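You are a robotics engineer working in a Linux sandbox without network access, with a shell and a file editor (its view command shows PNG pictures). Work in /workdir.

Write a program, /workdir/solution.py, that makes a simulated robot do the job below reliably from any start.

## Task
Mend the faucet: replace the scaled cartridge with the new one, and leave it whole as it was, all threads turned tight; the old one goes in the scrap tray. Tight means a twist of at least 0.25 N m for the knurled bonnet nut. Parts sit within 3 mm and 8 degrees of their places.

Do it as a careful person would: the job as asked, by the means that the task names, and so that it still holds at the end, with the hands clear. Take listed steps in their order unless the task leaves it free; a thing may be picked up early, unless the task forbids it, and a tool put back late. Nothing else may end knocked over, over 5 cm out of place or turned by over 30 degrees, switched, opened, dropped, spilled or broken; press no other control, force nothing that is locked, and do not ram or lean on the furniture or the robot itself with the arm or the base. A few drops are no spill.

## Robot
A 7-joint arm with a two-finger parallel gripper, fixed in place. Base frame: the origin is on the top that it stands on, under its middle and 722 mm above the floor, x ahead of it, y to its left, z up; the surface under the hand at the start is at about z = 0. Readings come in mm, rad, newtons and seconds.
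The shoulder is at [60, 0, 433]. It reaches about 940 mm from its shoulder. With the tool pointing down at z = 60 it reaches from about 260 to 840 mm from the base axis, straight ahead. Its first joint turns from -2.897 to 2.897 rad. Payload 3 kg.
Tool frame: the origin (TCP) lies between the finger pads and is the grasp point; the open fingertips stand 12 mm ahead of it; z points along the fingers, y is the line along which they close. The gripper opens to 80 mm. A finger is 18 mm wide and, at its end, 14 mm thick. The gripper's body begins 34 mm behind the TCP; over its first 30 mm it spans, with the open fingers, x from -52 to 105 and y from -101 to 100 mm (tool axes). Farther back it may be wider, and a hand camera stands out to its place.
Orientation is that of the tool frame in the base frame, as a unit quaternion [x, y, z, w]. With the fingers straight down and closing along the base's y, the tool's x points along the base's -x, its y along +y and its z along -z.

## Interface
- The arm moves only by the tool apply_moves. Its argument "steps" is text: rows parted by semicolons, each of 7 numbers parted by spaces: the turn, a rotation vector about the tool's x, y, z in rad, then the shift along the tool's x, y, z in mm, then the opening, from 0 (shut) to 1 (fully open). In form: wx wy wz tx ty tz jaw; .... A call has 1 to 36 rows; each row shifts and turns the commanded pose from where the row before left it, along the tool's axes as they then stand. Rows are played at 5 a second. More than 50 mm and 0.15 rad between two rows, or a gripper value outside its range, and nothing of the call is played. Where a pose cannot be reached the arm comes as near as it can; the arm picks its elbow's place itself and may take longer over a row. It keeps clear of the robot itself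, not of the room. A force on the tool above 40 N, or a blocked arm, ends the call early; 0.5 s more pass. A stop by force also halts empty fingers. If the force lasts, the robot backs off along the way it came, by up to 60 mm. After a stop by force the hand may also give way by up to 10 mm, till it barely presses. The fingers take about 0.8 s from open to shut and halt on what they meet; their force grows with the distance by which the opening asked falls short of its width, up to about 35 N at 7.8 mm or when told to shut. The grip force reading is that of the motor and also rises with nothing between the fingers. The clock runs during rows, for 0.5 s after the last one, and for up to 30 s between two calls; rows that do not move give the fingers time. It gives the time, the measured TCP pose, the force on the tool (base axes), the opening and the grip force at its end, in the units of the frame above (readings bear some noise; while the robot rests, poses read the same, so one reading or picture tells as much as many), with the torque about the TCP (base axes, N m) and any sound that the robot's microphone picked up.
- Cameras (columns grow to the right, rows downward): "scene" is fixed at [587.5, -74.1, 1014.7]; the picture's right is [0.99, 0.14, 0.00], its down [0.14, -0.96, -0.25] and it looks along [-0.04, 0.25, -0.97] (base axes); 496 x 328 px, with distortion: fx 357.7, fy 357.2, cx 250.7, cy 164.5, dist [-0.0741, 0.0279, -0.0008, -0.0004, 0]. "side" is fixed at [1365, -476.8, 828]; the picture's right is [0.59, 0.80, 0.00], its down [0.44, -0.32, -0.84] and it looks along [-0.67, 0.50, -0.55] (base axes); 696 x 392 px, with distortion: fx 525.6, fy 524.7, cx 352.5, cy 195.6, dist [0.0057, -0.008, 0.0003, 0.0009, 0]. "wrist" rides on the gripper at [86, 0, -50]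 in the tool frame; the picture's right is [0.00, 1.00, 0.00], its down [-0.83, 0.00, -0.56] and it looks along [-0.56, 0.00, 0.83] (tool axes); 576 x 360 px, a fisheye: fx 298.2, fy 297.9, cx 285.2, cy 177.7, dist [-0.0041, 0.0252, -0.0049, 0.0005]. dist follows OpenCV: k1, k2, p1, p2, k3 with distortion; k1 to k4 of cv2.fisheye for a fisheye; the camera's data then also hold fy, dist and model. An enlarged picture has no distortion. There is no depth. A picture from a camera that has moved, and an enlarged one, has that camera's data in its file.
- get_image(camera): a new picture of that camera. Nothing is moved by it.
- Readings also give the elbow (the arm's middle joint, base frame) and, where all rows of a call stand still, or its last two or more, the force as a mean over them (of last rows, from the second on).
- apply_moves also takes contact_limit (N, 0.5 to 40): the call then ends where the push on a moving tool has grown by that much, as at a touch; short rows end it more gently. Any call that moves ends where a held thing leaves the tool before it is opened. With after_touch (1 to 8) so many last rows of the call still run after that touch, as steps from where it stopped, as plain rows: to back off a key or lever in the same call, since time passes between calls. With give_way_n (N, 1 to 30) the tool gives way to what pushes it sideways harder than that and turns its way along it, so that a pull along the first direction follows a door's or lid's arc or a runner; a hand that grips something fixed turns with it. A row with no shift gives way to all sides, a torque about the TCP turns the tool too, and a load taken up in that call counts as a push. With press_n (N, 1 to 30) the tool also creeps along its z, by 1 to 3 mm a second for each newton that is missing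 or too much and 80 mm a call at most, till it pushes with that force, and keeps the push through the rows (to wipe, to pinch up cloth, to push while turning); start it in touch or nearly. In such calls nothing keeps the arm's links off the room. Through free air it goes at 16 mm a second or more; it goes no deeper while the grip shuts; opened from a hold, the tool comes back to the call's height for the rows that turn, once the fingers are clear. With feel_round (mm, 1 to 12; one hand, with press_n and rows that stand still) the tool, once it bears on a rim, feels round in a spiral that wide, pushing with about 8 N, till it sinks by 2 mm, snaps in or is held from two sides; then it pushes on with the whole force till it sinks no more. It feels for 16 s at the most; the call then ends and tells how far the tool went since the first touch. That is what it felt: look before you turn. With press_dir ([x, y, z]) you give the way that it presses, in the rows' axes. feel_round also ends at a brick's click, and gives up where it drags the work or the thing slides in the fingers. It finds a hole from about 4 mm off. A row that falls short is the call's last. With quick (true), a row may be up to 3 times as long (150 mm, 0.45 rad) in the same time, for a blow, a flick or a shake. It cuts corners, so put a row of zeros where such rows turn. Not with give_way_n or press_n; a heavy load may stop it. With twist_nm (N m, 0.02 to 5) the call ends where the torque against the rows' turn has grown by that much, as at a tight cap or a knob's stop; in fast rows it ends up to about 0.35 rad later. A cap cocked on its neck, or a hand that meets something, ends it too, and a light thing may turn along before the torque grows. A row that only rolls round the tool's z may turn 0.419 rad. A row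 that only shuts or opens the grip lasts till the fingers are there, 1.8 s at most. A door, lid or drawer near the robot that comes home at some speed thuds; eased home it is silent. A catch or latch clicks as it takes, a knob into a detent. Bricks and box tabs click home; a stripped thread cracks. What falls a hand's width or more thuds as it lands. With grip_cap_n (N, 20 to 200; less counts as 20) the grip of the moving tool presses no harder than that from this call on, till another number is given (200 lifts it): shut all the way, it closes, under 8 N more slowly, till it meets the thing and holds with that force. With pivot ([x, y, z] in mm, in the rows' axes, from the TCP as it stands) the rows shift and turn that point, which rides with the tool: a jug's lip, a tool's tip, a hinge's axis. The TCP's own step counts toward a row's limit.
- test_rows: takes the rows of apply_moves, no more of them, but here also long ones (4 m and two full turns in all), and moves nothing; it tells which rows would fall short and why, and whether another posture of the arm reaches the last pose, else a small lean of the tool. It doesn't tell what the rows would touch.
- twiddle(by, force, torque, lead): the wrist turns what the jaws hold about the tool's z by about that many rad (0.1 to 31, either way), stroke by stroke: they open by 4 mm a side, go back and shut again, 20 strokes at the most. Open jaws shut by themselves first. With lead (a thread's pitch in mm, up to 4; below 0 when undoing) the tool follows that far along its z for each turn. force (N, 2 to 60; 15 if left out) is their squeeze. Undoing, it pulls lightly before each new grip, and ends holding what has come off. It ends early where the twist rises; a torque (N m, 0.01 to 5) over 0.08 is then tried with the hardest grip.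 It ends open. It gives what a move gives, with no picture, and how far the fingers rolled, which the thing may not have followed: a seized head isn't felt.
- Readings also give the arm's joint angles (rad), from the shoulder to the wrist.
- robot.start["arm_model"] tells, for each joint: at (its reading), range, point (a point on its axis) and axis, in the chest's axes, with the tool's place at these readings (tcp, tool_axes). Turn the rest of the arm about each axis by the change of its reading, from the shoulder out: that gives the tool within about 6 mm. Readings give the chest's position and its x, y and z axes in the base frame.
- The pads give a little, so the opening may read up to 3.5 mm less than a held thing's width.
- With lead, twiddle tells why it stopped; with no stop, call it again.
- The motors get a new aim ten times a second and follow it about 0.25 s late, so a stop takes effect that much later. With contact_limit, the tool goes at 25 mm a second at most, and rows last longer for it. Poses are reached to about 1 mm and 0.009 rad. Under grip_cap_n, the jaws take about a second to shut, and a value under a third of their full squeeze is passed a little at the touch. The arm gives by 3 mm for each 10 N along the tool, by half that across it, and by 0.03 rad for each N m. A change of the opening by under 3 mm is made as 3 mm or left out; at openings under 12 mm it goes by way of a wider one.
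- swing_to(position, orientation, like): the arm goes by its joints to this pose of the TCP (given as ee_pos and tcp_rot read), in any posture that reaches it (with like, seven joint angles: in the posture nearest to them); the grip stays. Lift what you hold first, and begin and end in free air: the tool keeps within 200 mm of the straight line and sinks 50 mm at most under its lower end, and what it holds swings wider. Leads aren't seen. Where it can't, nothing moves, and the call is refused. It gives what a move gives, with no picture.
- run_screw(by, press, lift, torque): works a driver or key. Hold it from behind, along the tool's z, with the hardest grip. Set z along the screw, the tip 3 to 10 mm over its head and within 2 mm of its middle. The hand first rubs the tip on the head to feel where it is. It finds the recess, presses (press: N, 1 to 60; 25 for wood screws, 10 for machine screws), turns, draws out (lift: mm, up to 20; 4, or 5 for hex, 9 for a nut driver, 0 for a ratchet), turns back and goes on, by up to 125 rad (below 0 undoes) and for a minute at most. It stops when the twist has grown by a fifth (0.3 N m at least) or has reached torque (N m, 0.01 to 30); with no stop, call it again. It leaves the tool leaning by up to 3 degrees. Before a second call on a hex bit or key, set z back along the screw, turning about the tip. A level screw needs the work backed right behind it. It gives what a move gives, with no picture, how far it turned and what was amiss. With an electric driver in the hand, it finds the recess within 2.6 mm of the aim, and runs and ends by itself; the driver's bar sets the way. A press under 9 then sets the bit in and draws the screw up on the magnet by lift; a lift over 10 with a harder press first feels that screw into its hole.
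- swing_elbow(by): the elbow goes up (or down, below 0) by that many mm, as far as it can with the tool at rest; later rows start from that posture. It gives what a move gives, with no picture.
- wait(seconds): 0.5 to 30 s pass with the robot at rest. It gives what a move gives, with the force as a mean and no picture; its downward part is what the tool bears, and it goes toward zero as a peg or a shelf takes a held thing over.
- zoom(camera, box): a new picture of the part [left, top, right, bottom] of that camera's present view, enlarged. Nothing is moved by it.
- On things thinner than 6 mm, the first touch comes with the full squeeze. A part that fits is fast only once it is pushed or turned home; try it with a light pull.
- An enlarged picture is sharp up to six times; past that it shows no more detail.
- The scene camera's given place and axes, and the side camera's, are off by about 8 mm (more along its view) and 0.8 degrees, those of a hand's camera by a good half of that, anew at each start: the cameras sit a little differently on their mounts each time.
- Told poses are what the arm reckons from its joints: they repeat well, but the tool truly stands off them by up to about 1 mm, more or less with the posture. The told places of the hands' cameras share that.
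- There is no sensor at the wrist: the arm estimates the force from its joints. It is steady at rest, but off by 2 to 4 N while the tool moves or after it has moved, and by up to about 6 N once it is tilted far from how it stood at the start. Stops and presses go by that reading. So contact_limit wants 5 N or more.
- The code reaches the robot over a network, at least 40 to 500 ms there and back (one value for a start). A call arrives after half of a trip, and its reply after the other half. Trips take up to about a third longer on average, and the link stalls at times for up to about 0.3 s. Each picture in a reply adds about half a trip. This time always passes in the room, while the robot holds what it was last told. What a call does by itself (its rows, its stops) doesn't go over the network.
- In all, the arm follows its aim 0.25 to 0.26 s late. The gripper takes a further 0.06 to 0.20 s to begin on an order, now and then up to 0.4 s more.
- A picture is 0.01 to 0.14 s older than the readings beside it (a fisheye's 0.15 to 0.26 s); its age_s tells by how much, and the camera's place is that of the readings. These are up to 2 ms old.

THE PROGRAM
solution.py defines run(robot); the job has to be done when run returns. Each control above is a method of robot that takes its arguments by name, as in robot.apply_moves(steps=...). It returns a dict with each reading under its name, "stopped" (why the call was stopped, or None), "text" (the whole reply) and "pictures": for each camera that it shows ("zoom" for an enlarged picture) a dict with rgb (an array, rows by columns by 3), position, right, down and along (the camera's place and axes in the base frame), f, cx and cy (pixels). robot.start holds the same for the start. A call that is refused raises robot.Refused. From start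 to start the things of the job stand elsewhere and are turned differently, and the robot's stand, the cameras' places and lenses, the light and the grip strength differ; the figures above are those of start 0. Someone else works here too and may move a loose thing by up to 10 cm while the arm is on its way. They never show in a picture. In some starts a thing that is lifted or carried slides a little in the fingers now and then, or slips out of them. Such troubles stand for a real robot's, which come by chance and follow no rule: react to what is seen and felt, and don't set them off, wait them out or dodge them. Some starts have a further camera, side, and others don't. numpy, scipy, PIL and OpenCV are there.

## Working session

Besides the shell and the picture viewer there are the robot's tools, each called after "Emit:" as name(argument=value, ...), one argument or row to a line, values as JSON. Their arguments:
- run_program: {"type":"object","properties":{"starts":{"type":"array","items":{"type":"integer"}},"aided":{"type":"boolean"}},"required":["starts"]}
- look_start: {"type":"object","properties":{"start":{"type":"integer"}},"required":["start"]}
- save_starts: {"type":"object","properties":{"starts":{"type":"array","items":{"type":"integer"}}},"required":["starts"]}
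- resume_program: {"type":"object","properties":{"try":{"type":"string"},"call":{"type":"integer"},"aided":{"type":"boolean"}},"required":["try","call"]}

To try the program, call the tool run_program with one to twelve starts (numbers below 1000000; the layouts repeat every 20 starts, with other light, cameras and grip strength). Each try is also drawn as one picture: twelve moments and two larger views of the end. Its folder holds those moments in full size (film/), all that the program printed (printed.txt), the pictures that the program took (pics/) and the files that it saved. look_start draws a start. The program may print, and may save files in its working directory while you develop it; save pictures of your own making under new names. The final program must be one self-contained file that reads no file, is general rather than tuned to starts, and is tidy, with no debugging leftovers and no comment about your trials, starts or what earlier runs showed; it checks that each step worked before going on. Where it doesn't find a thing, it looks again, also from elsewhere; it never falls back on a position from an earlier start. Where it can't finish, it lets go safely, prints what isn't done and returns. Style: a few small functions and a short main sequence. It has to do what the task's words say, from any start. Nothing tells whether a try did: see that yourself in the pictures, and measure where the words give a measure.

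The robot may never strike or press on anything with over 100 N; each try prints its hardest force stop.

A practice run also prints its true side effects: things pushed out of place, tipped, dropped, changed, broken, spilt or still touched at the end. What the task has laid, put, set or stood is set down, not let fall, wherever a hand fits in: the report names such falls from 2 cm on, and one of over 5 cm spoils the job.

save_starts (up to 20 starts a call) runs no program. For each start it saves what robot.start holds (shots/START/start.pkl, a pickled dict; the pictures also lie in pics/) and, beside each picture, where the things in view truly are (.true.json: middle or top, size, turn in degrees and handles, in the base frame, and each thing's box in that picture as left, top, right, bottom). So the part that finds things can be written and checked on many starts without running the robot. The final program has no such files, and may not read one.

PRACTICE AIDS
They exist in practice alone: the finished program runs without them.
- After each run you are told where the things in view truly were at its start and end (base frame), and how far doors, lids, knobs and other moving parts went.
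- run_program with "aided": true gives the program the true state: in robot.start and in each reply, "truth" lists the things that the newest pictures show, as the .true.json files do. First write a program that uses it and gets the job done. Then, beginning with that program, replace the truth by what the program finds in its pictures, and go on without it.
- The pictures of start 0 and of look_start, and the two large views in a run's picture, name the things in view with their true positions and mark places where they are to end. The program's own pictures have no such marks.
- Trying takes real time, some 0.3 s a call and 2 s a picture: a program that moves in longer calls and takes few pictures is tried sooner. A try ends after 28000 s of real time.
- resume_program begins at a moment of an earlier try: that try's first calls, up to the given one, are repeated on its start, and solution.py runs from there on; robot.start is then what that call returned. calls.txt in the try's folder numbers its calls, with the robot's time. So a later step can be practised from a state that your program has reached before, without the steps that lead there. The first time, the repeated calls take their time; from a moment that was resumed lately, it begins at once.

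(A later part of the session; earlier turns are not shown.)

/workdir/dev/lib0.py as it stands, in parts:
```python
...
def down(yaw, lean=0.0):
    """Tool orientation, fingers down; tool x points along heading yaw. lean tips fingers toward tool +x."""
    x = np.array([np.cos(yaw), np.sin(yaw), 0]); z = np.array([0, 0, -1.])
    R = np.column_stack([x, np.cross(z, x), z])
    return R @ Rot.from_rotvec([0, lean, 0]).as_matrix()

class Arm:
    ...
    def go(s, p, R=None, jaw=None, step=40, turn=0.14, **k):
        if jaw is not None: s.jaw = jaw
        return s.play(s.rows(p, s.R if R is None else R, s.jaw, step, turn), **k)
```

Emit:
run_program(
  starts=[0],
  aided=true,
)

```text
start 0: the program ran to its end; ended at 5 s after 14 calls; force stops 0; side effects: none; picture: runs/002_start0/film.png
truly, at the start (base frame, mm): new cartridge middle [348.0, 300.0, 32.0], turned -127.0 degrees; knurled bonnet nut middle [530.0, 165.0, 93.0], turned 0.0 degrees; faucet lever middle [530.0, 132.0, 129.0], turned 0.0 degrees; scrap tray top [800.0, 145.0, 4.0], turned 0.0 degrees; faucet leaflet middle [533.0, 495.0, 133.0], turned -9.0 degrees
truly, at the end (base frame, mm): new cartridge middle [348.0, 300.0, 32.0], turned -127.0 degrees; knurled bonnet nut middle [530.0, 165.0, 93.0], turned 0.0 degrees; faucet lever middle [530.0, 132.0, 129.0], turned 0.0 degrees; scrap tray top [800.0, 145.0, 4.0], turned 0.0 degrees; faucet leaflet middle [533.0, 495.0, 133.0], turned -9.0 degrees; scrap tray middle [800.0, 145.0, 14.0], turned 0.0 degrees
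[{'name': 'new cartridge', 'centre': [348.0, 300.0, 32.0], 'size': [35.0, 38.0, 64.0], 'yaw': -127.0, 'tilt': 0, 'foot_top_z': [0.0, 64.0]}, {'name': 'knurled bonnet nut', 'centre': [530.0, 165.0, 93.0], 'size': [54.0, 54.0, 19.0], 'yaw': 0.0, 'tilt': 0, 'foot_top_z': [83.0, 102.0]}, {'name': 'faucet lever', 'centre': [530.0, 132.0, 129.0], 'size': [44.0, 110.0, 36.0], 'yaw': 0.0, 'tilt': 0, 'foot_top_z': [111.0, 147.0]}, {'name': 'scrap tray', 'top': [800.0, 145.0, 4.0], 'size': [116.0, 86.0], 'yaw': 0.0}, {'name': 'faucet leaflet', 'centre': [533.0, 495.0, 133.0], 'size': [420.0, 193.0, 265.0], 'yaw': -9.0, 'tilt': 0, 'foot_top_z': [0.0, 265.0]}]
clock: 3.3
ee_pos: [533.1, 299.4, 329.8]
tcp_rot: [0.708, -0.707, 0.0, 0.0]
ft_force: [-1.7, -0.7, 1.1]
torque: [-0.07, -0.29, 0.23]
width: 80.0
grip_force: 0.1
joint angles: [0.71, 0.159, -0.15, 2.145, 0.031, 0.838, -1.031]
elbow: [167.1, 76.0, 732.0]
joints allow a turn about the tool's z of: [3.142, -2.618]
chest position: [0.1, 0.0, 433.0]
chest axes: [[1.0, 0.0, 0.0], [0.0, 1.0, 0.0], [0.0, 0.0, 1.0]]
dict_keys([])
taken
2.19 times; it has an f, cx and cy of its own
{'position': array([534. , 212.4, 380.2]), 'right': array([-1.e+00, -7.e-04, -3.e-04]), 'down': array([-7.000e-04,  8.264e-01,  5.631e-01]), 'along': array([-1.000e-04,  5.631e-01, -8.264e-01]), 'f': 652.1, 'cx': 539.1, 'cy': 577.2, 'age_s': 0.207}
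clock: 4.7
ee_pos: [533.1, 330.2, 300.2]
tcp_rot: [-0.698, 0.7, 0.104, 0.107]
ft_force: [-2.0, -2.2, -1.0]
torque: [0.2, -0.24, 0.05]
width: 80.0
grip_force: 0.2
joint angles: [0.627, 0.206, -0.052, 2.213, 0.468, 0.604, -1.363]
elbow: [180.1, 82.0, 726.0]
joints allow a turn about the tool's z of: [3.491, -2.269]
chest position: [0.1, 0.0, 433.0]
chest axes: [[1.0, 0.0, 0.0], [0.0, 1.0, 0.0], [0.0, 0.0, 1.0]]
```

```bash
cd /workdir; ls -R runs | head -70; cat runs/002_start0/calls.txt; cat > dev/mont.py <<'E'
import sys,cv2,numpy as np,os
def mont(files,out,cols=3,w=640,h=None):
    ims=[cv2.imread(f) for f in files]
    h=h or int(max(i.shape[0]/i.shape[1] for i in ims)*w)
    o=[]
    for f,i in zip(files,ims):
        s=min(w/i.shape[1],h/i.shape[0]); i=cv2.resize(i,None,fx=s,fy=s,interpolation=cv2.INTER_CUBIC if s>1 else cv2.INTER_AREA)
        c=np.zeros((h,w,3),np.uint8); c[:min(h,i.shape[0]),:min(w,i.shape[1])]=i[:h,:w]
        cv2.putText(c,'/'.join(f.split('/')[-3::2])[:-4],(4,16),0,0.5,(0,255,255),1); o.append(c)
    while len(o)%cols: o.append(o[0]*0)
    cv2.imwrite(out,np.vstack([np.hstack(o[i:i+cols]) for i in range(0,len(o),cols)]))
if __name__=='__main__':
    mont(sys.argv[3:],'/workdir/dev/m.png',int(sys.argv[1]),int(sys.argv[2]))
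E
python3 dev/mont.py 3 600 runs/002_start0/pics/*zoom*.png
```

```text
runs:
002_start0

runs/002_start0:
calls.txt
film
film.png
pics
printed.txt
solution.py

runs/002_start0/film:
00_0s.png
01_0s.png
02_0s.png
03_5s.png
04_5s.png
05_5s.png
06_5s.png
07_5s.png
08_5s.png
09_5s.png
10_5s.png
11_5s.png

runs/002_start0/pics:
000_scene.json
000_scene.png
000_side.json
000_side.png
000_wrist.json
000_wrist.png
001_zoom.json
001_zoom.png
002_zoom.json
002_zoom.png
003_zoom.json
003_zoom.png
005_wrist.json
005_wrist.png
006_zoom.json
006_zoom.png
007_zoom.json
007_zoom.png
009_zoom.json
009_zoom.png
010_zoom.json
010_zoom.png
011_zoom.json
011_zoom.png
012_zoom.json
012_zoom.png
013_zoom.json
013_zoom.png
015_zoom.json
015_zoom.png
1 0.1 s zoom
2 0.1 s zoom
3 0.2 s zoom
4 3.3 s apply_moves
5 3.3 s get_image
6 3.4 s zoom
7 3.5 s zoom
8 4.7 s apply_moves
9 4.7 s zoom
10 4.8 s zoom
11 4.9 s zoom
12 4.9 s zoom
13 5.0 s zoom
14 5.1 s zoom
```

View /workdir/dev/m.png

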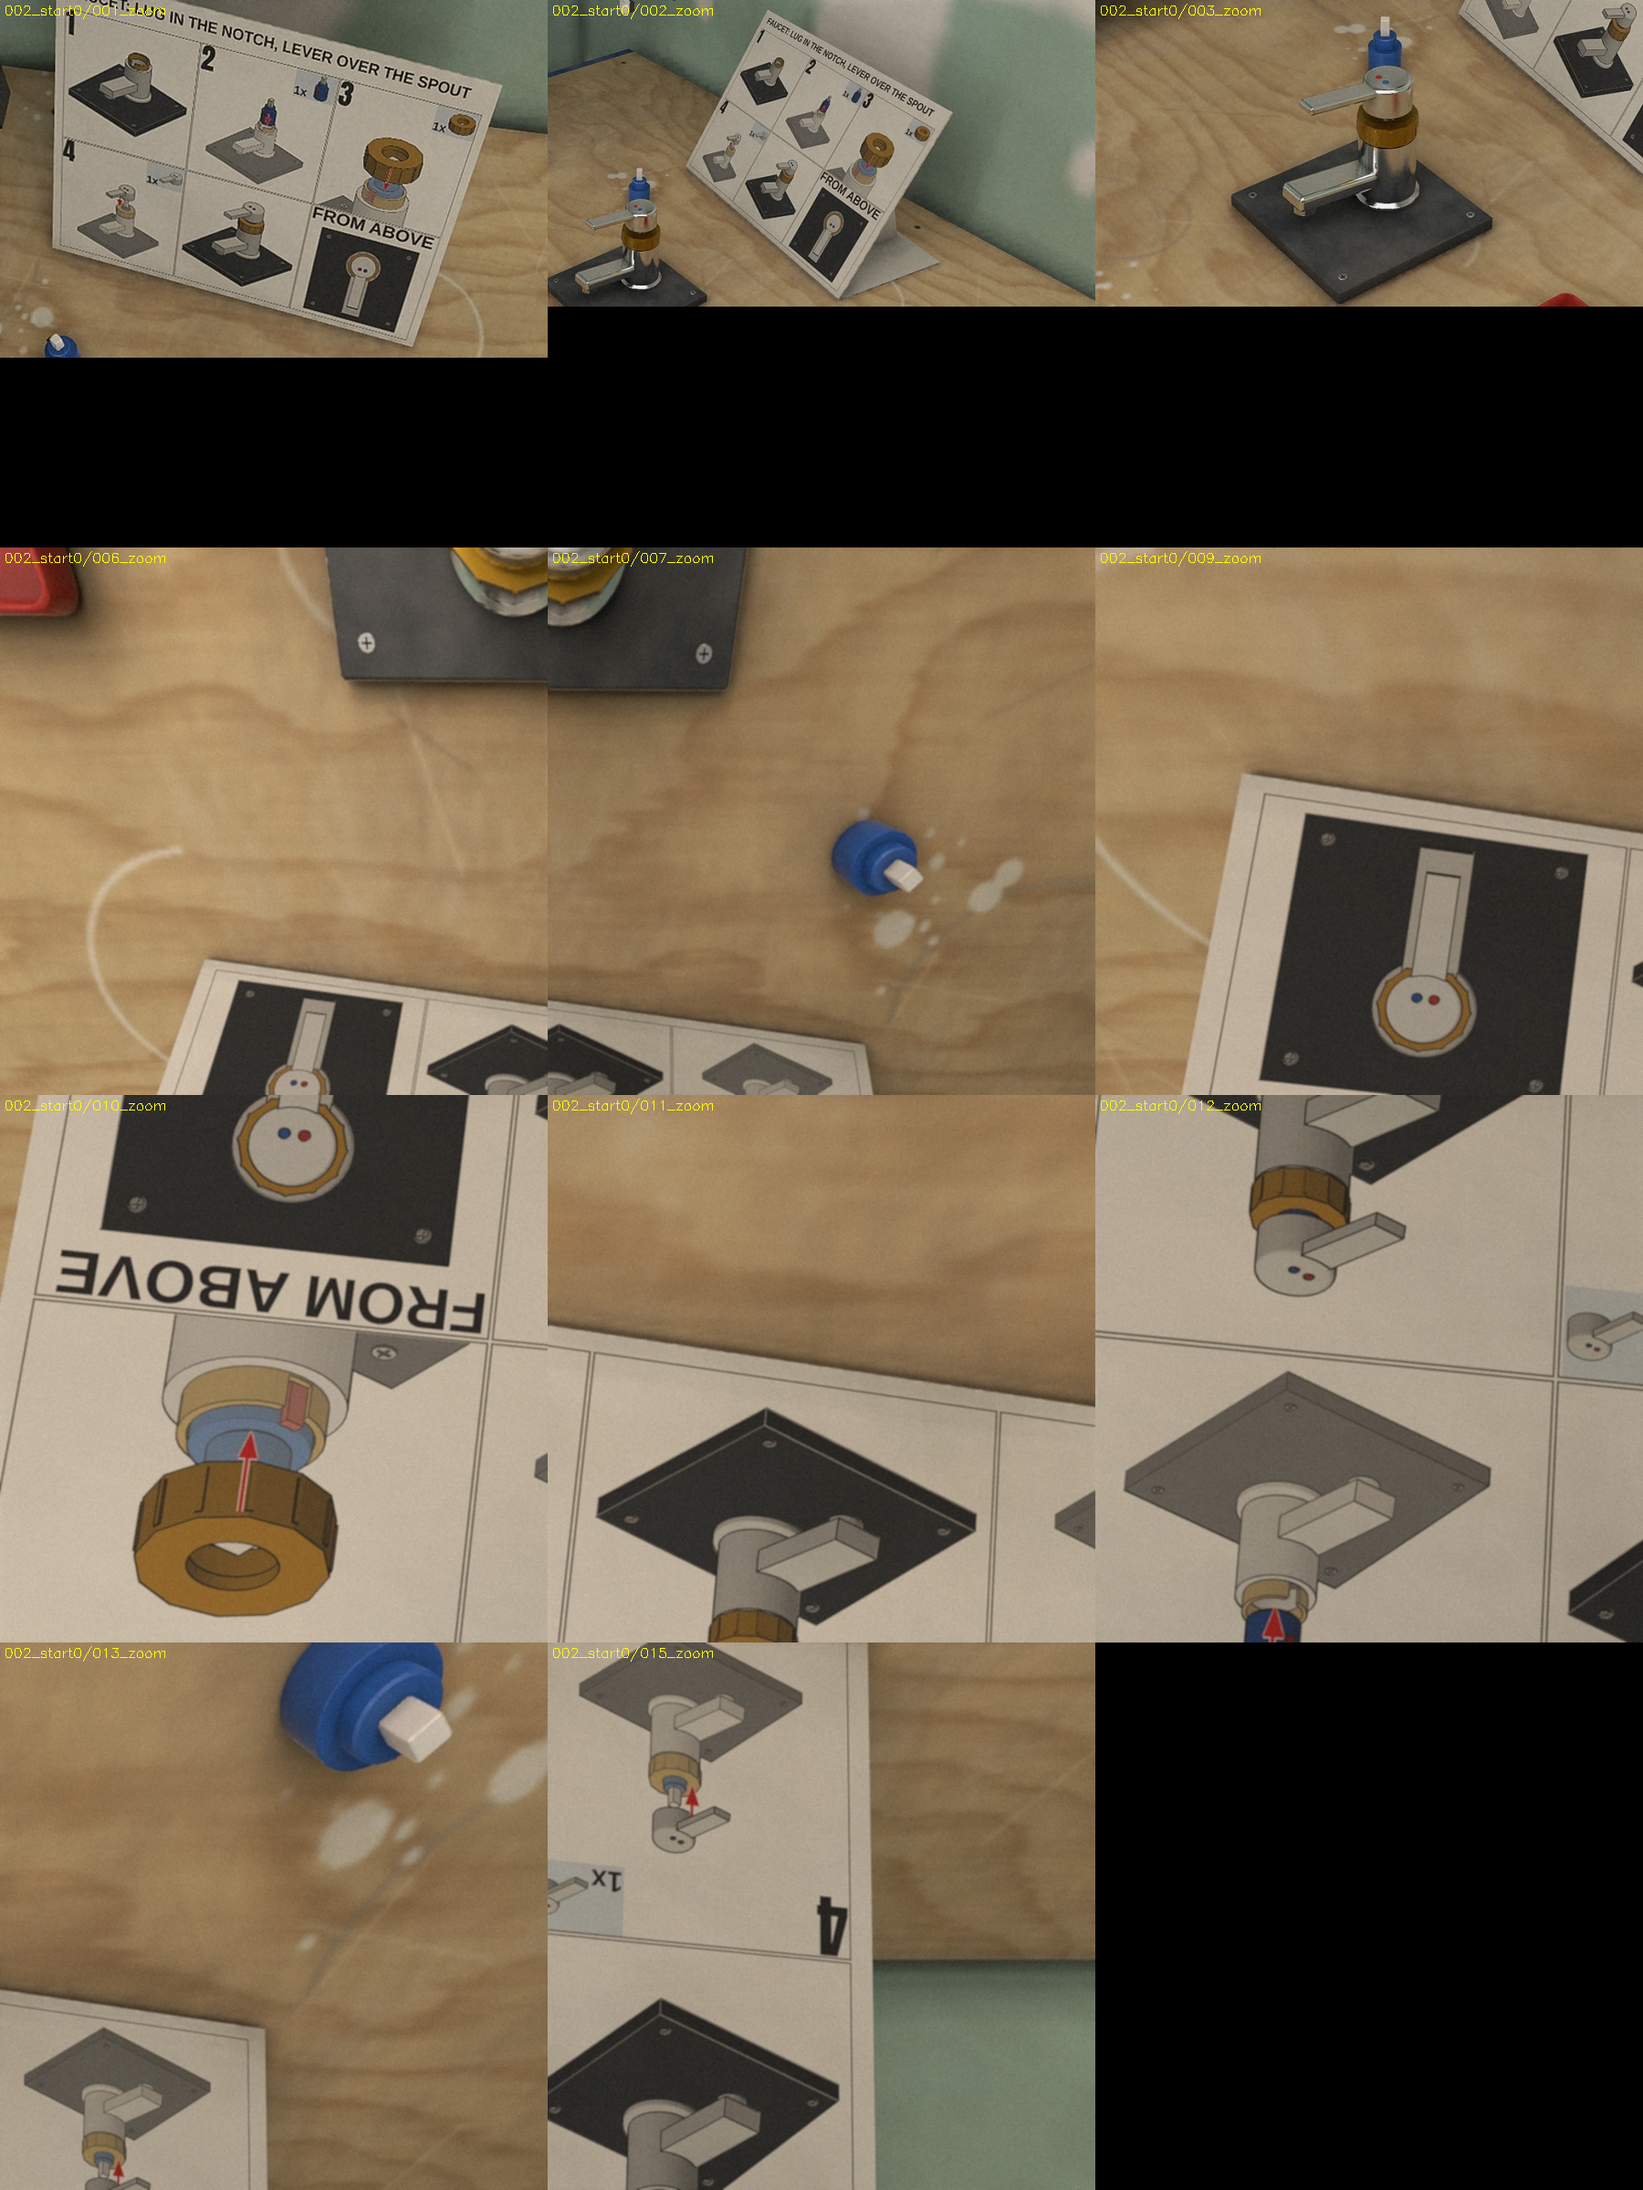

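```bash
cd /workdir; python3 - <<'E'
import cv2,json,glob
for f in sorted(glob.glob('runs/002_start0/pics/*zoom.json')):
    print(f[-13:],cv2.imread(f[:-4]+'png').shape,{k:v for k,v in json.load(open(f)).items() if k in('f','cx','cy','along')})
E
cat >> dev/lib0.py <<'E'

def project(c, P):
    d = np.atleast_2d(P) - np.array(c['position'])
    x, y, z = d @ np.array(c['right']), d @ np.array(c['down']), d @ np.array(c['along'])
    x, y = x / z, y / z
    if c.get('model') == 'fisheye':
        r = np.hypot(x, y) + 1e-12; t = np.arctan(r); k = c['dist']
        s = t * (1 + k[0] * t**2 + k[1] * t**4 + k[2] * t**6 + k[3] * t**8) / r
        x, y = x * s, y * s
    elif c.get('model') == 'radial':
        k = c['dist']; r2 = x * x + y * y; s = 1 + k[0] * r2 + k[1] * r2**2 + k[4] * r2**3
        x, y = x * s + 2 * k[2] * x * y + k[3] * (r2 + 2 * x * x), y * s + k[2] * (r2 + 2 * y * y) + 2 * k[3] * x * y
    return np.column_stack([c['f'] * x + c['cx'], c.get('fy', c['f']) * y + c['cy']])

def wrist_now(a):
    c = dict(a.r.start['pictures']['wrist']); s = a.r.start
    R0 = Rot.from_quat(s['tcp_rot']).as_matrix(); p0 = np.array(s['ee_pos'])
    c['position'] = a.p + a.R @ R0.T @ (c['position'] - p0)
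    for k in ('right', 'down', 'along'): c[k] = a.R @ R0.T @ c[k]
    return c

def zoom_at(a, P, half):
    c = wrist_now(a); u, v = project(c, P)[0]
    h = max(c['f'] * half / np.linalg.norm(np.array(P) - c['position']), 30)
    H, W = c['rgb'].shape[:2]
    return a.r.zoom(camera='wrist', box=[int(max(0, u - h)), int(max(0, v - h)), int(min(W, u + h)), int(min(H, v + h))])['pictures']['zoom']

def look(a, P, yaw, lean, dist, off=0.0):
    R = down(yaw, lean); al = np.array([-np.sin(0.597 - off), 0, np.cos(0.597 - off)])
    cam = np.array(P) - R @ al * dist
    return a.go(cam - R @ np.array([86, 0, -50.]), R)
E
cat dev/lib0.py > solution.py; cat >> solution.py <<'E'

def run(robot):
    a = Arm(robot); F = np.array([530, 165, 0.]); C = np.array([348, 300, 0.])
    d = np.radians
    for yaw, lean, dist in [(180, 0, 300), (135, 0, 300), (90, 0, 300), (45, 0, 300), (10, 0, 300), (90, .5, 300), (180, .5, 300),(225, 0, 300), (270, 0.2, 300), (315, 0, 300)]:
        r = look(a, F + [0, -10, 60], d(yaw), lean, dist); print(yaw, r['ee_pos'], r['joint angles'])
        zoom_at(a, F + [0, -20, 40], 130)
        zoom_at(a, F + [0, -15, 115], 65)
    a.go([400, 200, 300], down(d(270)))
    for yaw in (270, 225, 180, 135, 90, 45):
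        r = look(a, C + [0, 0, 30], d(yaw), 0, 190); print(yaw, r['ee_pos'], r['joint angles'])
        zoom_at(a, C + [0, 0, 32], 38)
E
```

```text
001_zoom.json (324, 496, 3) {'along': [-0.0361, 0.2506, -0.9674], 'f': 903.8, 'cx': 223.6, 'cy': 424.1}
002_zoom.json (390, 696, 3) {'along': [-0.6744, 0.4981, -0.5451], 'f': 1167.8, 'cx': 98.3, 'cy': 257.1}
003_zoom.json (390, 696, 3) {'along': [-0.6744, 0.4981, -0.5451], 'f': 1857.1, 'cx': 339.1, 'cy': 90.7}
006_zoom.json (576, 576, 3) {'along': [-0.0001, 0.5631, -0.8264], 'f': 652.1, 'cx': 539.1, 'cy': 577.2}
007_zoom.json (576, 576, 3) {'along': [0.0003, 0.5632, -0.8264], 'f': 635.7, 'cx': 12.3, 'cy': 574.7}
009_zoom.json (576, 576, 3) {'along': [0.0038, 0.7825, -0.6227], 'f': 856.6, 'cx': 708.2, 'cy': 712.8}
010_zoom.json (576, 576, 3) {'along': [0.0039, 0.7824, -0.6228], 'f': 1001.0, 'cx': 728.7, 'cy': 318.9}
011_zoom.json (576, 576, 3) {'along': [0.0039, 0.7823, -0.6229], 'f': 1054.1, 'cx': 224.4, 'cy': 759.7}
012_zoom.json (576, 576, 3) {'along': [0.0038, 0.7823, -0.623], 'f': 1179.5, 'cx': 224.8, 'cy': 320.5}
013_zoom.json (576, 576, 3) {'along': [0.0038, 0.7822, -0.6231], 'f': 757.5, 'cx': -196.8, 'cy': 683.7}
015_zoom.json (576, 576, 3) {'along': [0.0038, 0.7821, -0.6231], 'f': 907.3, 'cx': -232.9, 'cy': 317.6}
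```

Emit:
run_program(
  starts=[0],
  aided=true,
)

```text
start 0: the program ran to its end; ended at 31 s after 43 calls; force stops 0; side effects: none; picture: runs/003_start0/film.png
truly, at the start (base frame, mm): new cartridge middle [348.0, 300.0, 32.0], turned -127.0 degrees; knurled bonnet nut middle [530.0, 165.0, 93.0], turned 0.0 degrees; faucet lever middle [530.0, 132.0, 129.0], turned 0.0 degrees; scrap tray top [800.0, 145.0, 4.0], turned 0.0 degrees; faucet leaflet middle [533.0, 495.0, 133.0], turned -9.0 degrees
truly, at the end (base frame, mm): new cartridge middle [348.0, 300.0, 32.0], turned -127.0 degrees; knurled bonnet nut middle [530.0, 165.0, 93.0], turned 0.0 degrees; faucet lever middle [530.0, 132.0, 129.0], turned 0.0 degrees; scrap tray top [800.0, 145.0, 4.0], turned 0.0 degrees; faucet leaflet middle [533.0, 495.0, 133.0], turned -9.0 degrees
180 [447.8, 155.4, 259.1] [0.63, -0.065, -0.253, 2.667, -0.033, 0.539, 0.405]
135 [471.9, 212.7, 257.0] [0.661, 0.056, -0.183, 2.52, 0.017, 0.564, 1.248]
90 [529.6, 236.9, 258.6] [0.695, 0.208, -0.225, 2.304, 0.08, 0.639, 1.986]
45 [588.7, 213.0, 257.0] [1.583, 0.942, -1.325, 2.066, 1.077, 1.094, 2.07]
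10 [593.4, 204.1, 257.1] [1.607, 1.616, -1.66, 2.028, 1.573, 1.672, 2.072]
90 [529.6, 132.4, 274.2] [1.583, 1.257, -1.63, 2.381, 1.669, 1.737, 0.782]
180 [552.9, 155.6, 273.3] [1.367, 1.293, -1.522, 1.82, 1.098, 1.918, -0.457]
225 [471.2, 96.0, 258.7] [1.873, 1.304, -1.625, 2.529, 1.365, 1.381, -1.429]
270 [531.1, 113.9, 270.0] [1.761, 1.323, -1.576, 2.3, 1.203, 1.316, -2.061]
315 [588.0, 96.3, 258.6] [1.511, 1.143, -1.478, 2.166, 1.258, 1.264, -2.941]
270 [388.9, 217.4, 265.1] [2.267, 1.676, -1.691, 2.608, 1.52, 1.721, -1.906]
225 [388.8, 217.4, 264.3] [2.267, 1.674, -1.689, 2.608, 1.522, 1.719, -1.906]
180 [388.0, 218.1, 264.0] [2.271, 1.674, -1.689, 2.609, 1.522, 1.719, -1.888]
135 [386.8, 221.1, 259.8] [2.276, 1.716, -1.679, 2.608, 1.552, 1.749, -1.813]
90 [386.5, 222.1, 258.6] [2.278, 1.714, -1.677, 2.608, 1.553, 1.745, -1.785]
45 [386.5, 222.1, 258.7] [2.278, 1.714, -1.677, 2.608, 1.553, 1.745, -1.785]
```

```bash
cd /workdir; ls runs/003_start0/pics/*zoom.png | tr '\n' ' '; P=runs/003_start0/pics; python3 dev/mont.py 3 560 $P/002_zoom.png $P/003_zoom.png $P/008_zoom.png $P/009_zoom.png $P/018_zoom.png $P/027_zoom.png
```

```text
runs/003_start0/pics/002_zoom.png runs/003_start0/pics/003_zoom.png runs/003_start0/pics/006_zoom.png runs/003_start0/pics/007_zoom.png runs/003_start0/pics/009_zoom.png runs/003_start0/pics/010_zoom.png runs/003_start0/pics/012_zoom.png runs/003_start0/pics/013_zoom.png runs/003_start0/pics/016_zoom.png runs/003_start0/pics/017_zoom.png runs/003_start0/pics/019_zoom.png runs/003_start0/pics/020_zoom.png runs/003_start0/pics/023_zoom.png runs/003_start0/pics/024_zoom.png runs/003_start0/pics/026_zoom.png runs/003_start0/pics/027_zoom.png runs/003_start0/pics/029_zoom.png runs/003_start0/pics/030_zoom.png runs/003_start0/pics/033_zoom.png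 runs/003_start0/pics/034_zoom.png runs/003_start0/pics/037_zoom.png runs/003_start0/pics/039_zoom.png runs/003_start0/pics/042_zoom.png runs/003_start0/pics/044_zoom.png runs/003_start0/pics/046_zoom.png runs/003_start0/pics/048_zoom.png [ WARN:0@0.024] global loadsave.cpp:275 findDecoder imread_('runs/003_start0/pics/008_zoom.png'): can't open/read file: check file path/integrity
[ WARN:0@0.032] global loadsave.cpp:275 findDecoder imread_('runs/003_start0/pics/018_zoom.png'): can't open/read file: check file path/integrity
Traceback (most recent call last):
  File "/workdir/dev/mont.py", line 13, in <module>
    mont(sys.argv[3:],'/workdir/dev/m.png',int(sys.argv[1]),int(sys.argv[2]))
    ~~~~^^^^^^^^^^^^^^^^^^^^^^^^^^^^^^^^^^^^^^^^^^^^^^^^^^^^^^^^^^^^^^^^^^^^^
  File "/workdir/dev/mont.py", line 4, in mont
    h=h or int(max(i.shape[0]/i.shape[1] for i in ims)*w)
               ~~~^^^^^^^^^^^^^^^^^^^^^^^^^^^^^^^^^^^^
  File "/workdir/dev/mont.py", line 4, in <genexpr>
    h=h or int(max(i.shape[0]/i.shape[1] for i in ims)*w)
                   ^^^^^^^
AttributeError: 'NoneType' object has no attribute 'shape'
```

View /workdir/dev/m.png

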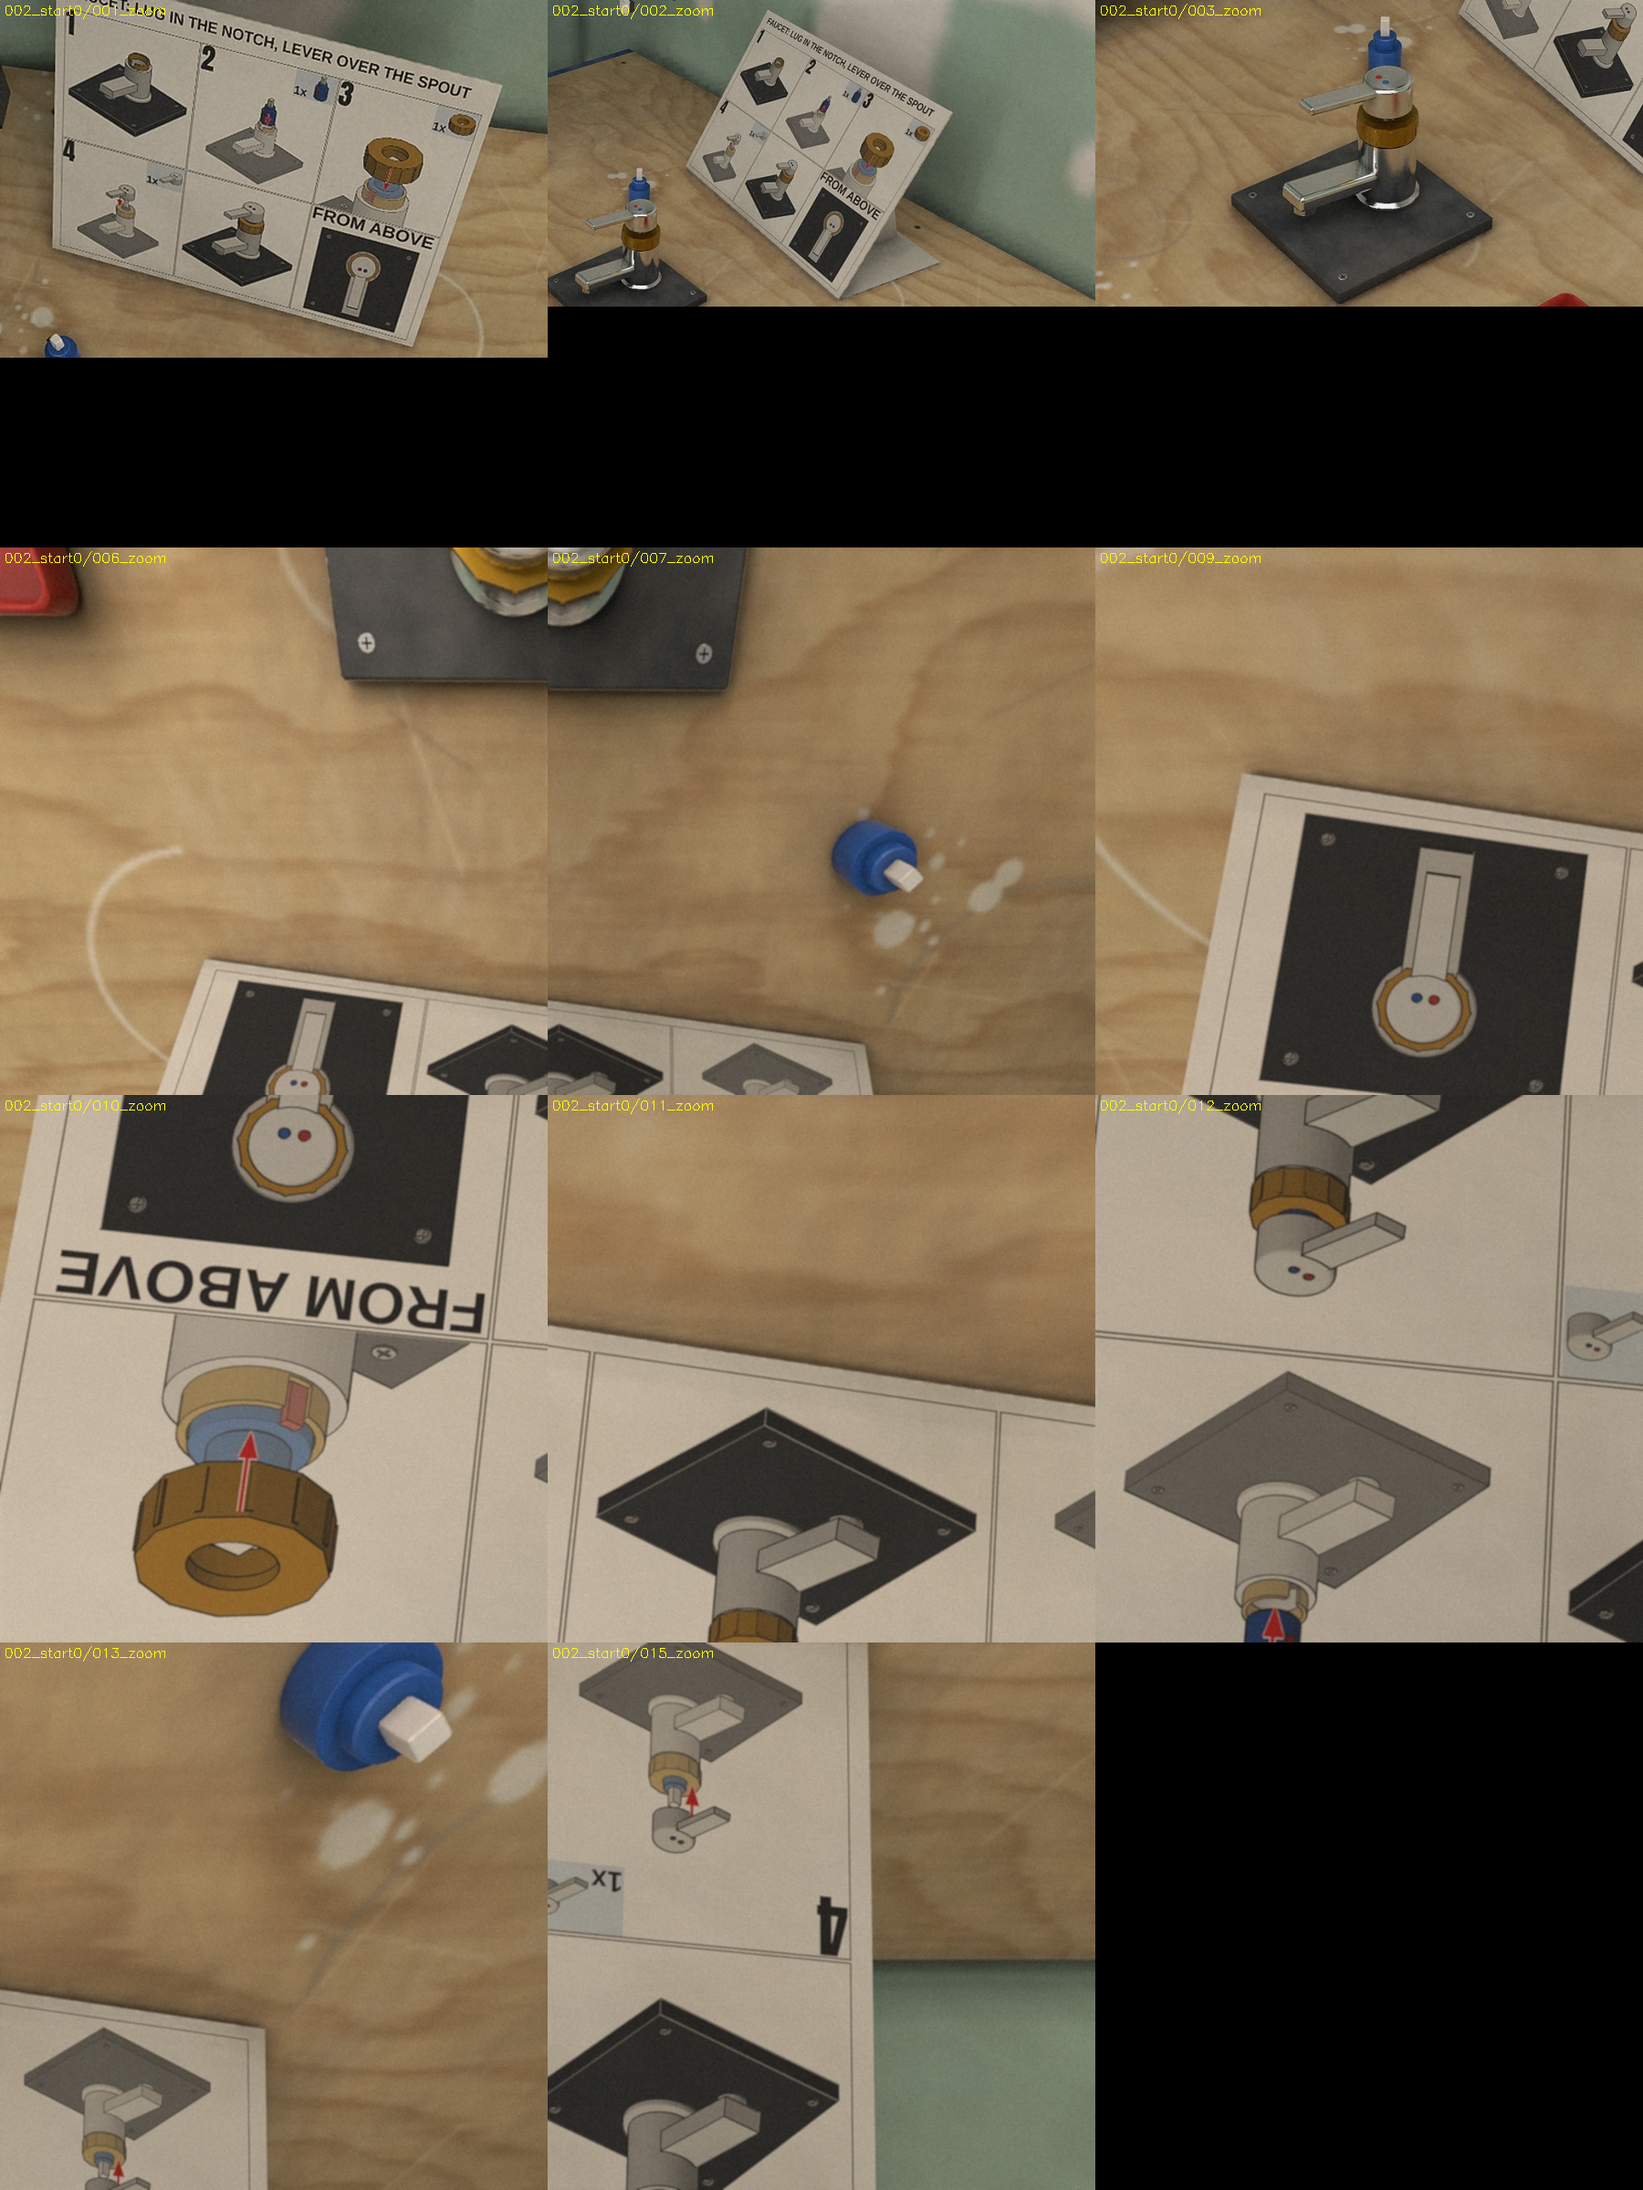

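```bash
cd /workdir; rm dev/m.png; P=runs/003_start0/pics; python3 dev/mont.py 3 500 $P/002_zoom.png $P/003_zoom.png $P/009_zoom.png $P/010_zoom.png $P/019_zoom.png $P/030_zoom.png
```

```text
(no output)
```

View /workdir/dev/m.png

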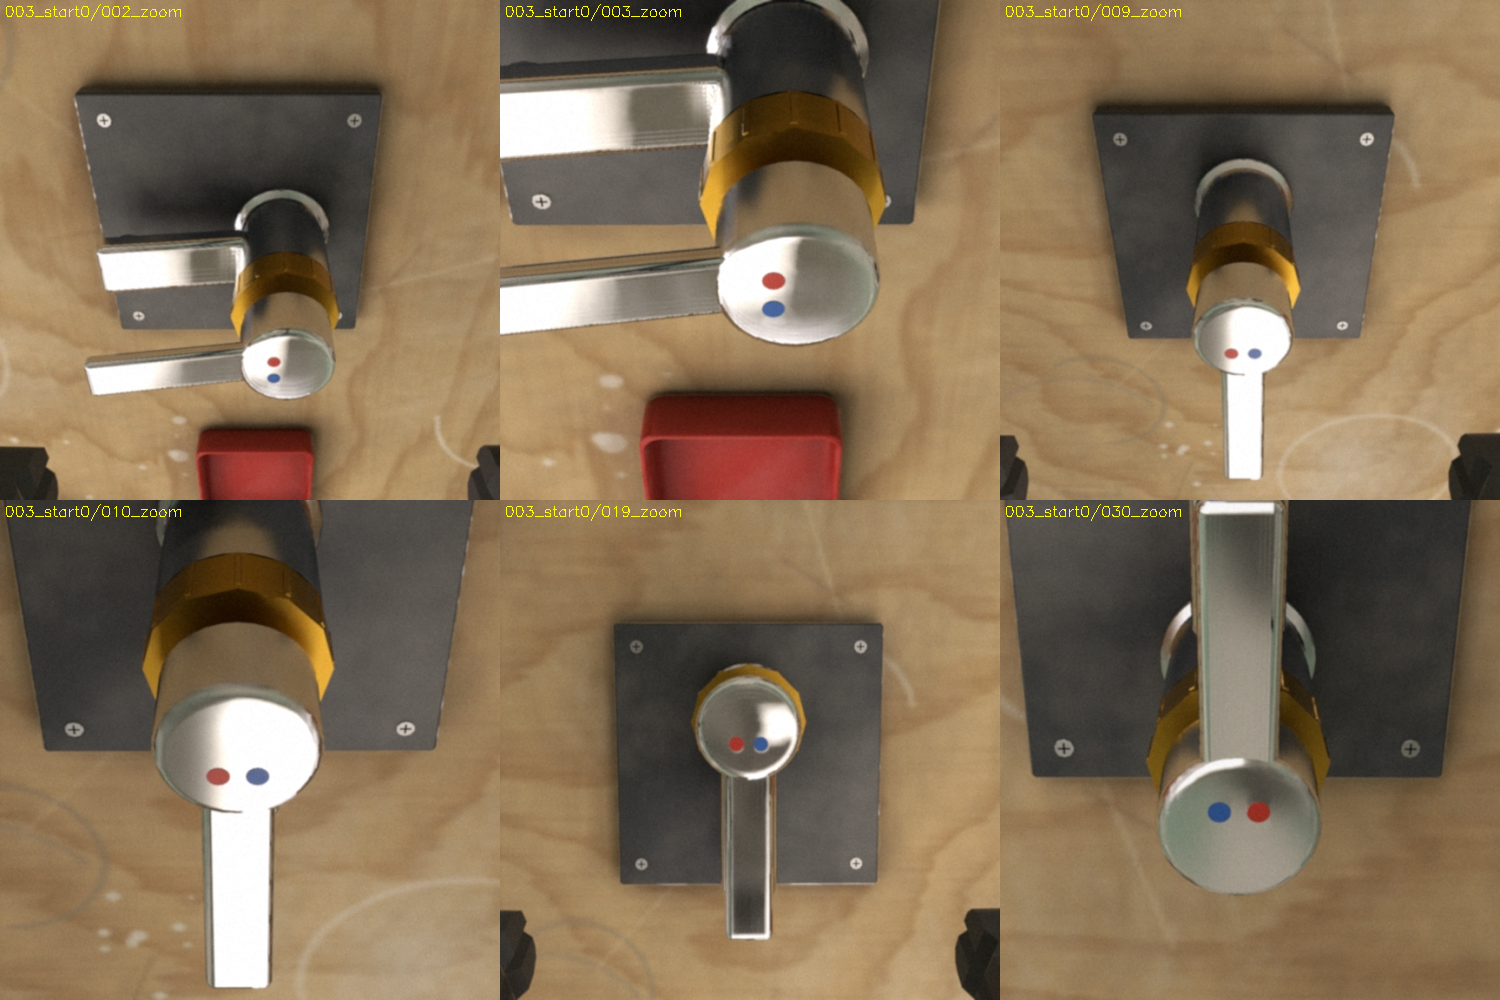

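```bash
cd /workdir; cat > dev/util.py <<'E'
import cv2,json,glob,numpy as np,sys
sys.path.insert(0,'/workdir/dev')
from lib0 import *
def load(f):
    c=json.load(open(f[:-4]+'.json'))
    for k in ('position','right','down','along'): c[k]=np.array(c[k],float)
    c['rgb']=cv2.imread(f)[...,::-1].copy(); return c
def ray(c,uv):
    d=c['right']*(uv[0]-c['cx'])/c['f']+c['down']*(uv[1]-c['cy'])/c['f']+c['along']; return d/np.linalg.norm(d)
def onplane(c,uv,z):
    d=ray(c,uv); return c['position']+d*(z-c['position'][2])/d[2]
E
cat > dev/ba0.py <<'E'
from util import *
from scipy.optimize import least_squares
P='runs/003_start0/pics/'
wide=[2,6,9,12,16,19,23,26,29,33]
cams=[load(P+'%03d_zoom.png'%i) for i in wide]
c=cams[0]; k=576/500
S=[onplane(c,np.array(p)*k,10) for p in [(104,121),(354,121),(138,316)]]; S.append(S[1]+S[2]-S[0])
S+= [onplane(c,np.array(p)*k,147) for p in [(274,362),(274,378)]]
print(np.round(S,1))
obs=[]
for i,c in enumerate(cams):
    g=c['rgb'].astype(np.float32)
    for j,p in enumerate(S):
        u,v=project(c,p)[0]; R=22
        if not(R<u<576-R and R<v<576-R): continue
        x0,y0=int(u)-R,int(v)-R; w=g[y0:y0+2*R,x0:x0+2*R]
        if j<4:
            m=w.mean(2); med=np.median(m); mask=(m>med+0.35*(np.percentile(m,98)-med)).astype(np.uint8); mask=cv2.morphologyEx(mask,cv2.MORPH_CLOSE,np.ones((5,5)))
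        else:
            m=(w[...,0]-w[...,1]) if j==4 else (w[...,2]-w[...,0]); mask=(m>0.5*m.max()).astype(np.uint8)
        cs,_=cv2.findContours(mask,cv2.RETR_EXTERNAL,cv2.CHAIN_APPROX_NONE)
        for ct in cs:
            M=cv2.moments(ct)
            if M['m00']>40 and M['m00']/max(1,cv2.arcLength(ct,True))**2*4*np.pi>0.75 and ct.min()>0 and ct.max()<2*R-1: obs.append((i,j,x0+M['m10']/M['m00'],y0+M['m01']/M['m00'],M['m00']))
print(len(obs))
def fix(c,x):
    A=np.column_stack([c['right'],c['down'],c['along']]); d=dict(c); d['position']=c['position']+A@x[:3]
    d['right'],d['down'],d['along']=(A@Rot.from_rotvec(x[3:6]).as_matrix()).T; return d
def res(x): return np.concatenate([project(fix(cams[i],x),x[6+3*j:9+3*j])[0]-(u,v) for i,j,u,v,_ in obs])
r=least_squares(res,np.r_[np.zeros(6),np.ravel(S)],loss='soft_l1')
print(r.x[:3],np.degrees(r.x[3:6])); print(np.round(r.x[6:].reshape(-1,3)-[530,165,0],2))
e=res(r.x).reshape(-1,2)
for i in range(len(cams)): print(i,[ (o[1],*np.round(ee,1).tolist()) for o,ee in zip(obs,e) if o[0]==i])
np.save('dev/he0.npy',r.x[:6])
E
python3 dev/ba0.py
```

```text
[[459.4  60.3  10. ]
 [459.5 201.6  10. ]
 [599.6  59.9  10. ]
 [599.7 201.2  10. ]
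 [515.4 155.9 147. ]
 [524.5 155.9 147. ]]
35
[  3.85089682   1.60064973 -42.79234009] [-0.37144948 -0.12736995  0.96307636]
[[ -80.69 -112.54    8.39]
 [ -77.68   46.72    8.33]
 [  78.7  -115.73    8.91]
 [  81.86   43.37    8.68]
 [ -57.89   -6.48  206.9 ]
 [   5.25   -6.76  152.34]]
0 [(0, -0.8, 0.5), (1, -1.6, 0.8), (2, -1.4, 1.6), (4, 0.0, -0.0), (5, 0.0, 0.0)]
1 [(0, 0.2, 1.1), (1, 0.2, 1.2), (3, -0.4, 1.7)]
2 [(0, 0.4, -1.2), (1, 0.5, -1.8), (2, 1.2, -0.7), (3, 1.3, -1.4)]
3 [(1, -0.7, -0.3), (2, 0.4, -0.4), (3, 0.4, -0.9)]
4 [(1, 0.1, 0.1), (2, -0.2, -0.1), (3, 0.7, 0.1)]
5 [(0, -2.4, -0.5), (1, -2.0, -0.8), (2, -1.7, 0.4), (3, -1.8, 0.0)]
6 [(0, 0.9, 0.3), (1, -0.1, -0.2), (2, 0.7, -0.3), (3, -0.1, -0.0)]
7 [(0, -0.9, -0.9), (1, -0.8, -1.4), (2, -0.8, 0.0)]
8 [(0, 0.9, 0.9), (1, 1.3, 0.7), (2, 1.5, 0.3), (3, 0.7, 0.3)]
9 [(0, 0.0, -0.2), (3, 1.0, 0.8)]
```

```bash
cd /workdir; cat > dev/lib1.py <<'E'
import numpy as np, cv2, pickle
from scipy.spatial.transform import Rotation as Rot
rad = np.radians

def down(yaw, lean=0.0):
    x = np.array([np.cos(yaw), np.sin(yaw), 0]); z = np.array([0, 0, -1.])
    return np.column_stack([x, np.cross(z, x), z]) @ Rot.from_rotvec([0, lean, 0]).as_matrix()
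def wrap(a): return (a + np.pi) % (2 * np.pi) - np.pi
def heading(R): return np.arctan2(R[1, 1], R[0, 1]) + np.pi / 2

class Arm:
    def __init__(s, robot):
        s.r = robot; s.note(robot.start); s.jaw = 1.0; s.cp, s.cR = s.p, s.R
    def note(s, r):
        s.last = r; s.p = np.array(r['ee_pos'], float); s.R = Rot.from_quat(r['tcp_rot']).as_matrix(); s.q = np.array(r['joint angles']); return r
    def rows(s, p, R, step=40, turn=0.14):
        y0 = heading(s.cR); dy = wrap(heading(R) - y0)
        daz = wrap(np.arctan2(p[1], p[0] - 60) - np.arctan2(s.cp[1], s.cp[0] - 60))
        dy = min((dy - 2 * np.pi, dy, dy + 2 * np.pi), key=lambda d: abs(s.q[6] + daz - d + 0.785)) if abs(dy) > 0.3 else dy
        rest = Rot.from_matrix((Rot.from_rotvec([0, 0, dy]).as_matrix() @ s.cR).T @ R).as_rotvec()
        d = np.array(p) - s.cp
        n = max(1, int(np.ceil(max(np.linalg.norm(d) / step, (abs(dy) + np.linalg.norm(rest)) / turn))))
        out = []; Rc = s.cR
        for i in range(1, n + 1):
            Rn = Rot.from_rotvec([0, 0, dy * i / n]).as_matrix() @ s.cR @ Rot.from_rotvec(rest * i / n).as_matrix()
            out.append([*Rot.from_matrix(Rc.T @ Rn).as_rotvec(), *(Rc.T @ d / n), s.jaw]); Rc = Rn
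        return out
    def play(s, rows, **k):
        for i in range(0, len(rows), 36):
            s.note(s.r.apply_moves(steps='; '.join(' '.join('%.5f' % v for v in r) for r in rows[i:i + 36]), **k))
            if s.last['stopped']: print('STOP', s.last['stopped']); break
        return s.last
    def go(s, p, R=None, jaw=None, step=40, turn=0.14, **k):
        if jaw is not None: s.jaw = jaw
        R = s.cR if R is None else R; p = np.array(p, float)
        s.play(s.rows(p, R, step, turn), **k)
        s.cp, s.cR = (s.p, s.R) if s.last['stopped'] else (p, R)
        return s.last
    def grip(s, mm, **k):
        s.jaw = mm / 80; return s.play([[0, 0, 0, 0, 0, 0, s.jaw]] * 2, **k)
    def sync(s, r):
        s.note(r); s.cp, s.cR = s.p, s.R; return r
    def say(s, tag=''):
        r = s.last
        print(tag, 't', r['clock'], 'p', r['ee_pos'], 'err', np.round(s.p - s.cp, 1), np.round(np.degrees(Rot.from_matrix(s.R @ s.cR.T).as_rotvec()), 2), 'F', r['ft_force'], 'T', r['torque'], 'w', r['width'], r['grip_force'], 'q', np.round(s.q, 2))
        extra = [l for l in r['text'].split('\n') if l.split(':')[0] not in ('clock', 'ee_pos', 'tcp_rot', 'ft_force', 'torque', 'width', 'grip_force', 'joint angles', 'elbow', 'chest position', 'chest axes') and not l.startswith('joints allow')]
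        if extra: print('    >>', extra)
E
python3 - <<'E'
s=open('/workdir/dev/lib0.py').read()
open('/workdir/dev/lib1.py','a').write('\n'+s[s.index('def project'):])
E
cat dev/lib1.py > solution.py; cat >> solution.py <<'E'

def run(robot):
    a = Arm(robot); F = np.array([530, 165, 0.]); C = np.array([348, 300, 0.])
    for yaw, lean, dist, off in [(180, 0, 330, 0), (180, 0, 230, 0.2), (120, 0, 280, 0.3), (180, .4, 260, -0.1), (240, 0, 250, 0.3), (300, 0, 380, 0.3), (360, 0, 280, 0.1), (270, 0, 330, -.1)]:
        r = look(a, F + [0, -20, 50], rad(yaw), lean, dist, off); a.say(yaw)
        zoom_at(a, F + [0, -20, 40], 130)
    for d in ([0.5, 0, 0], [0.5, 0, 0], [-0.5, 0, 0], [0, 1, 0], [0, -.3, 0], [0, 0, 1], [0, 0, -1], [0,0,0], [0,0,0]):
        a.go(a.cp + d); a.say(d)
    a.go([400, 200, 300], down(rad(270)))
    for yaw, lean in ((330, 0), (270, 0), (210, 0), (150, 0), (115, 0), (150, -0.5), (270, -0.3)):
        r = look(a, C + [0, 0, 30], rad(yaw), lean, 200); a.say(yaw)
        zoom_at(a, C + [0, 0, 32], 38)
E
```

```text
(no output)
```

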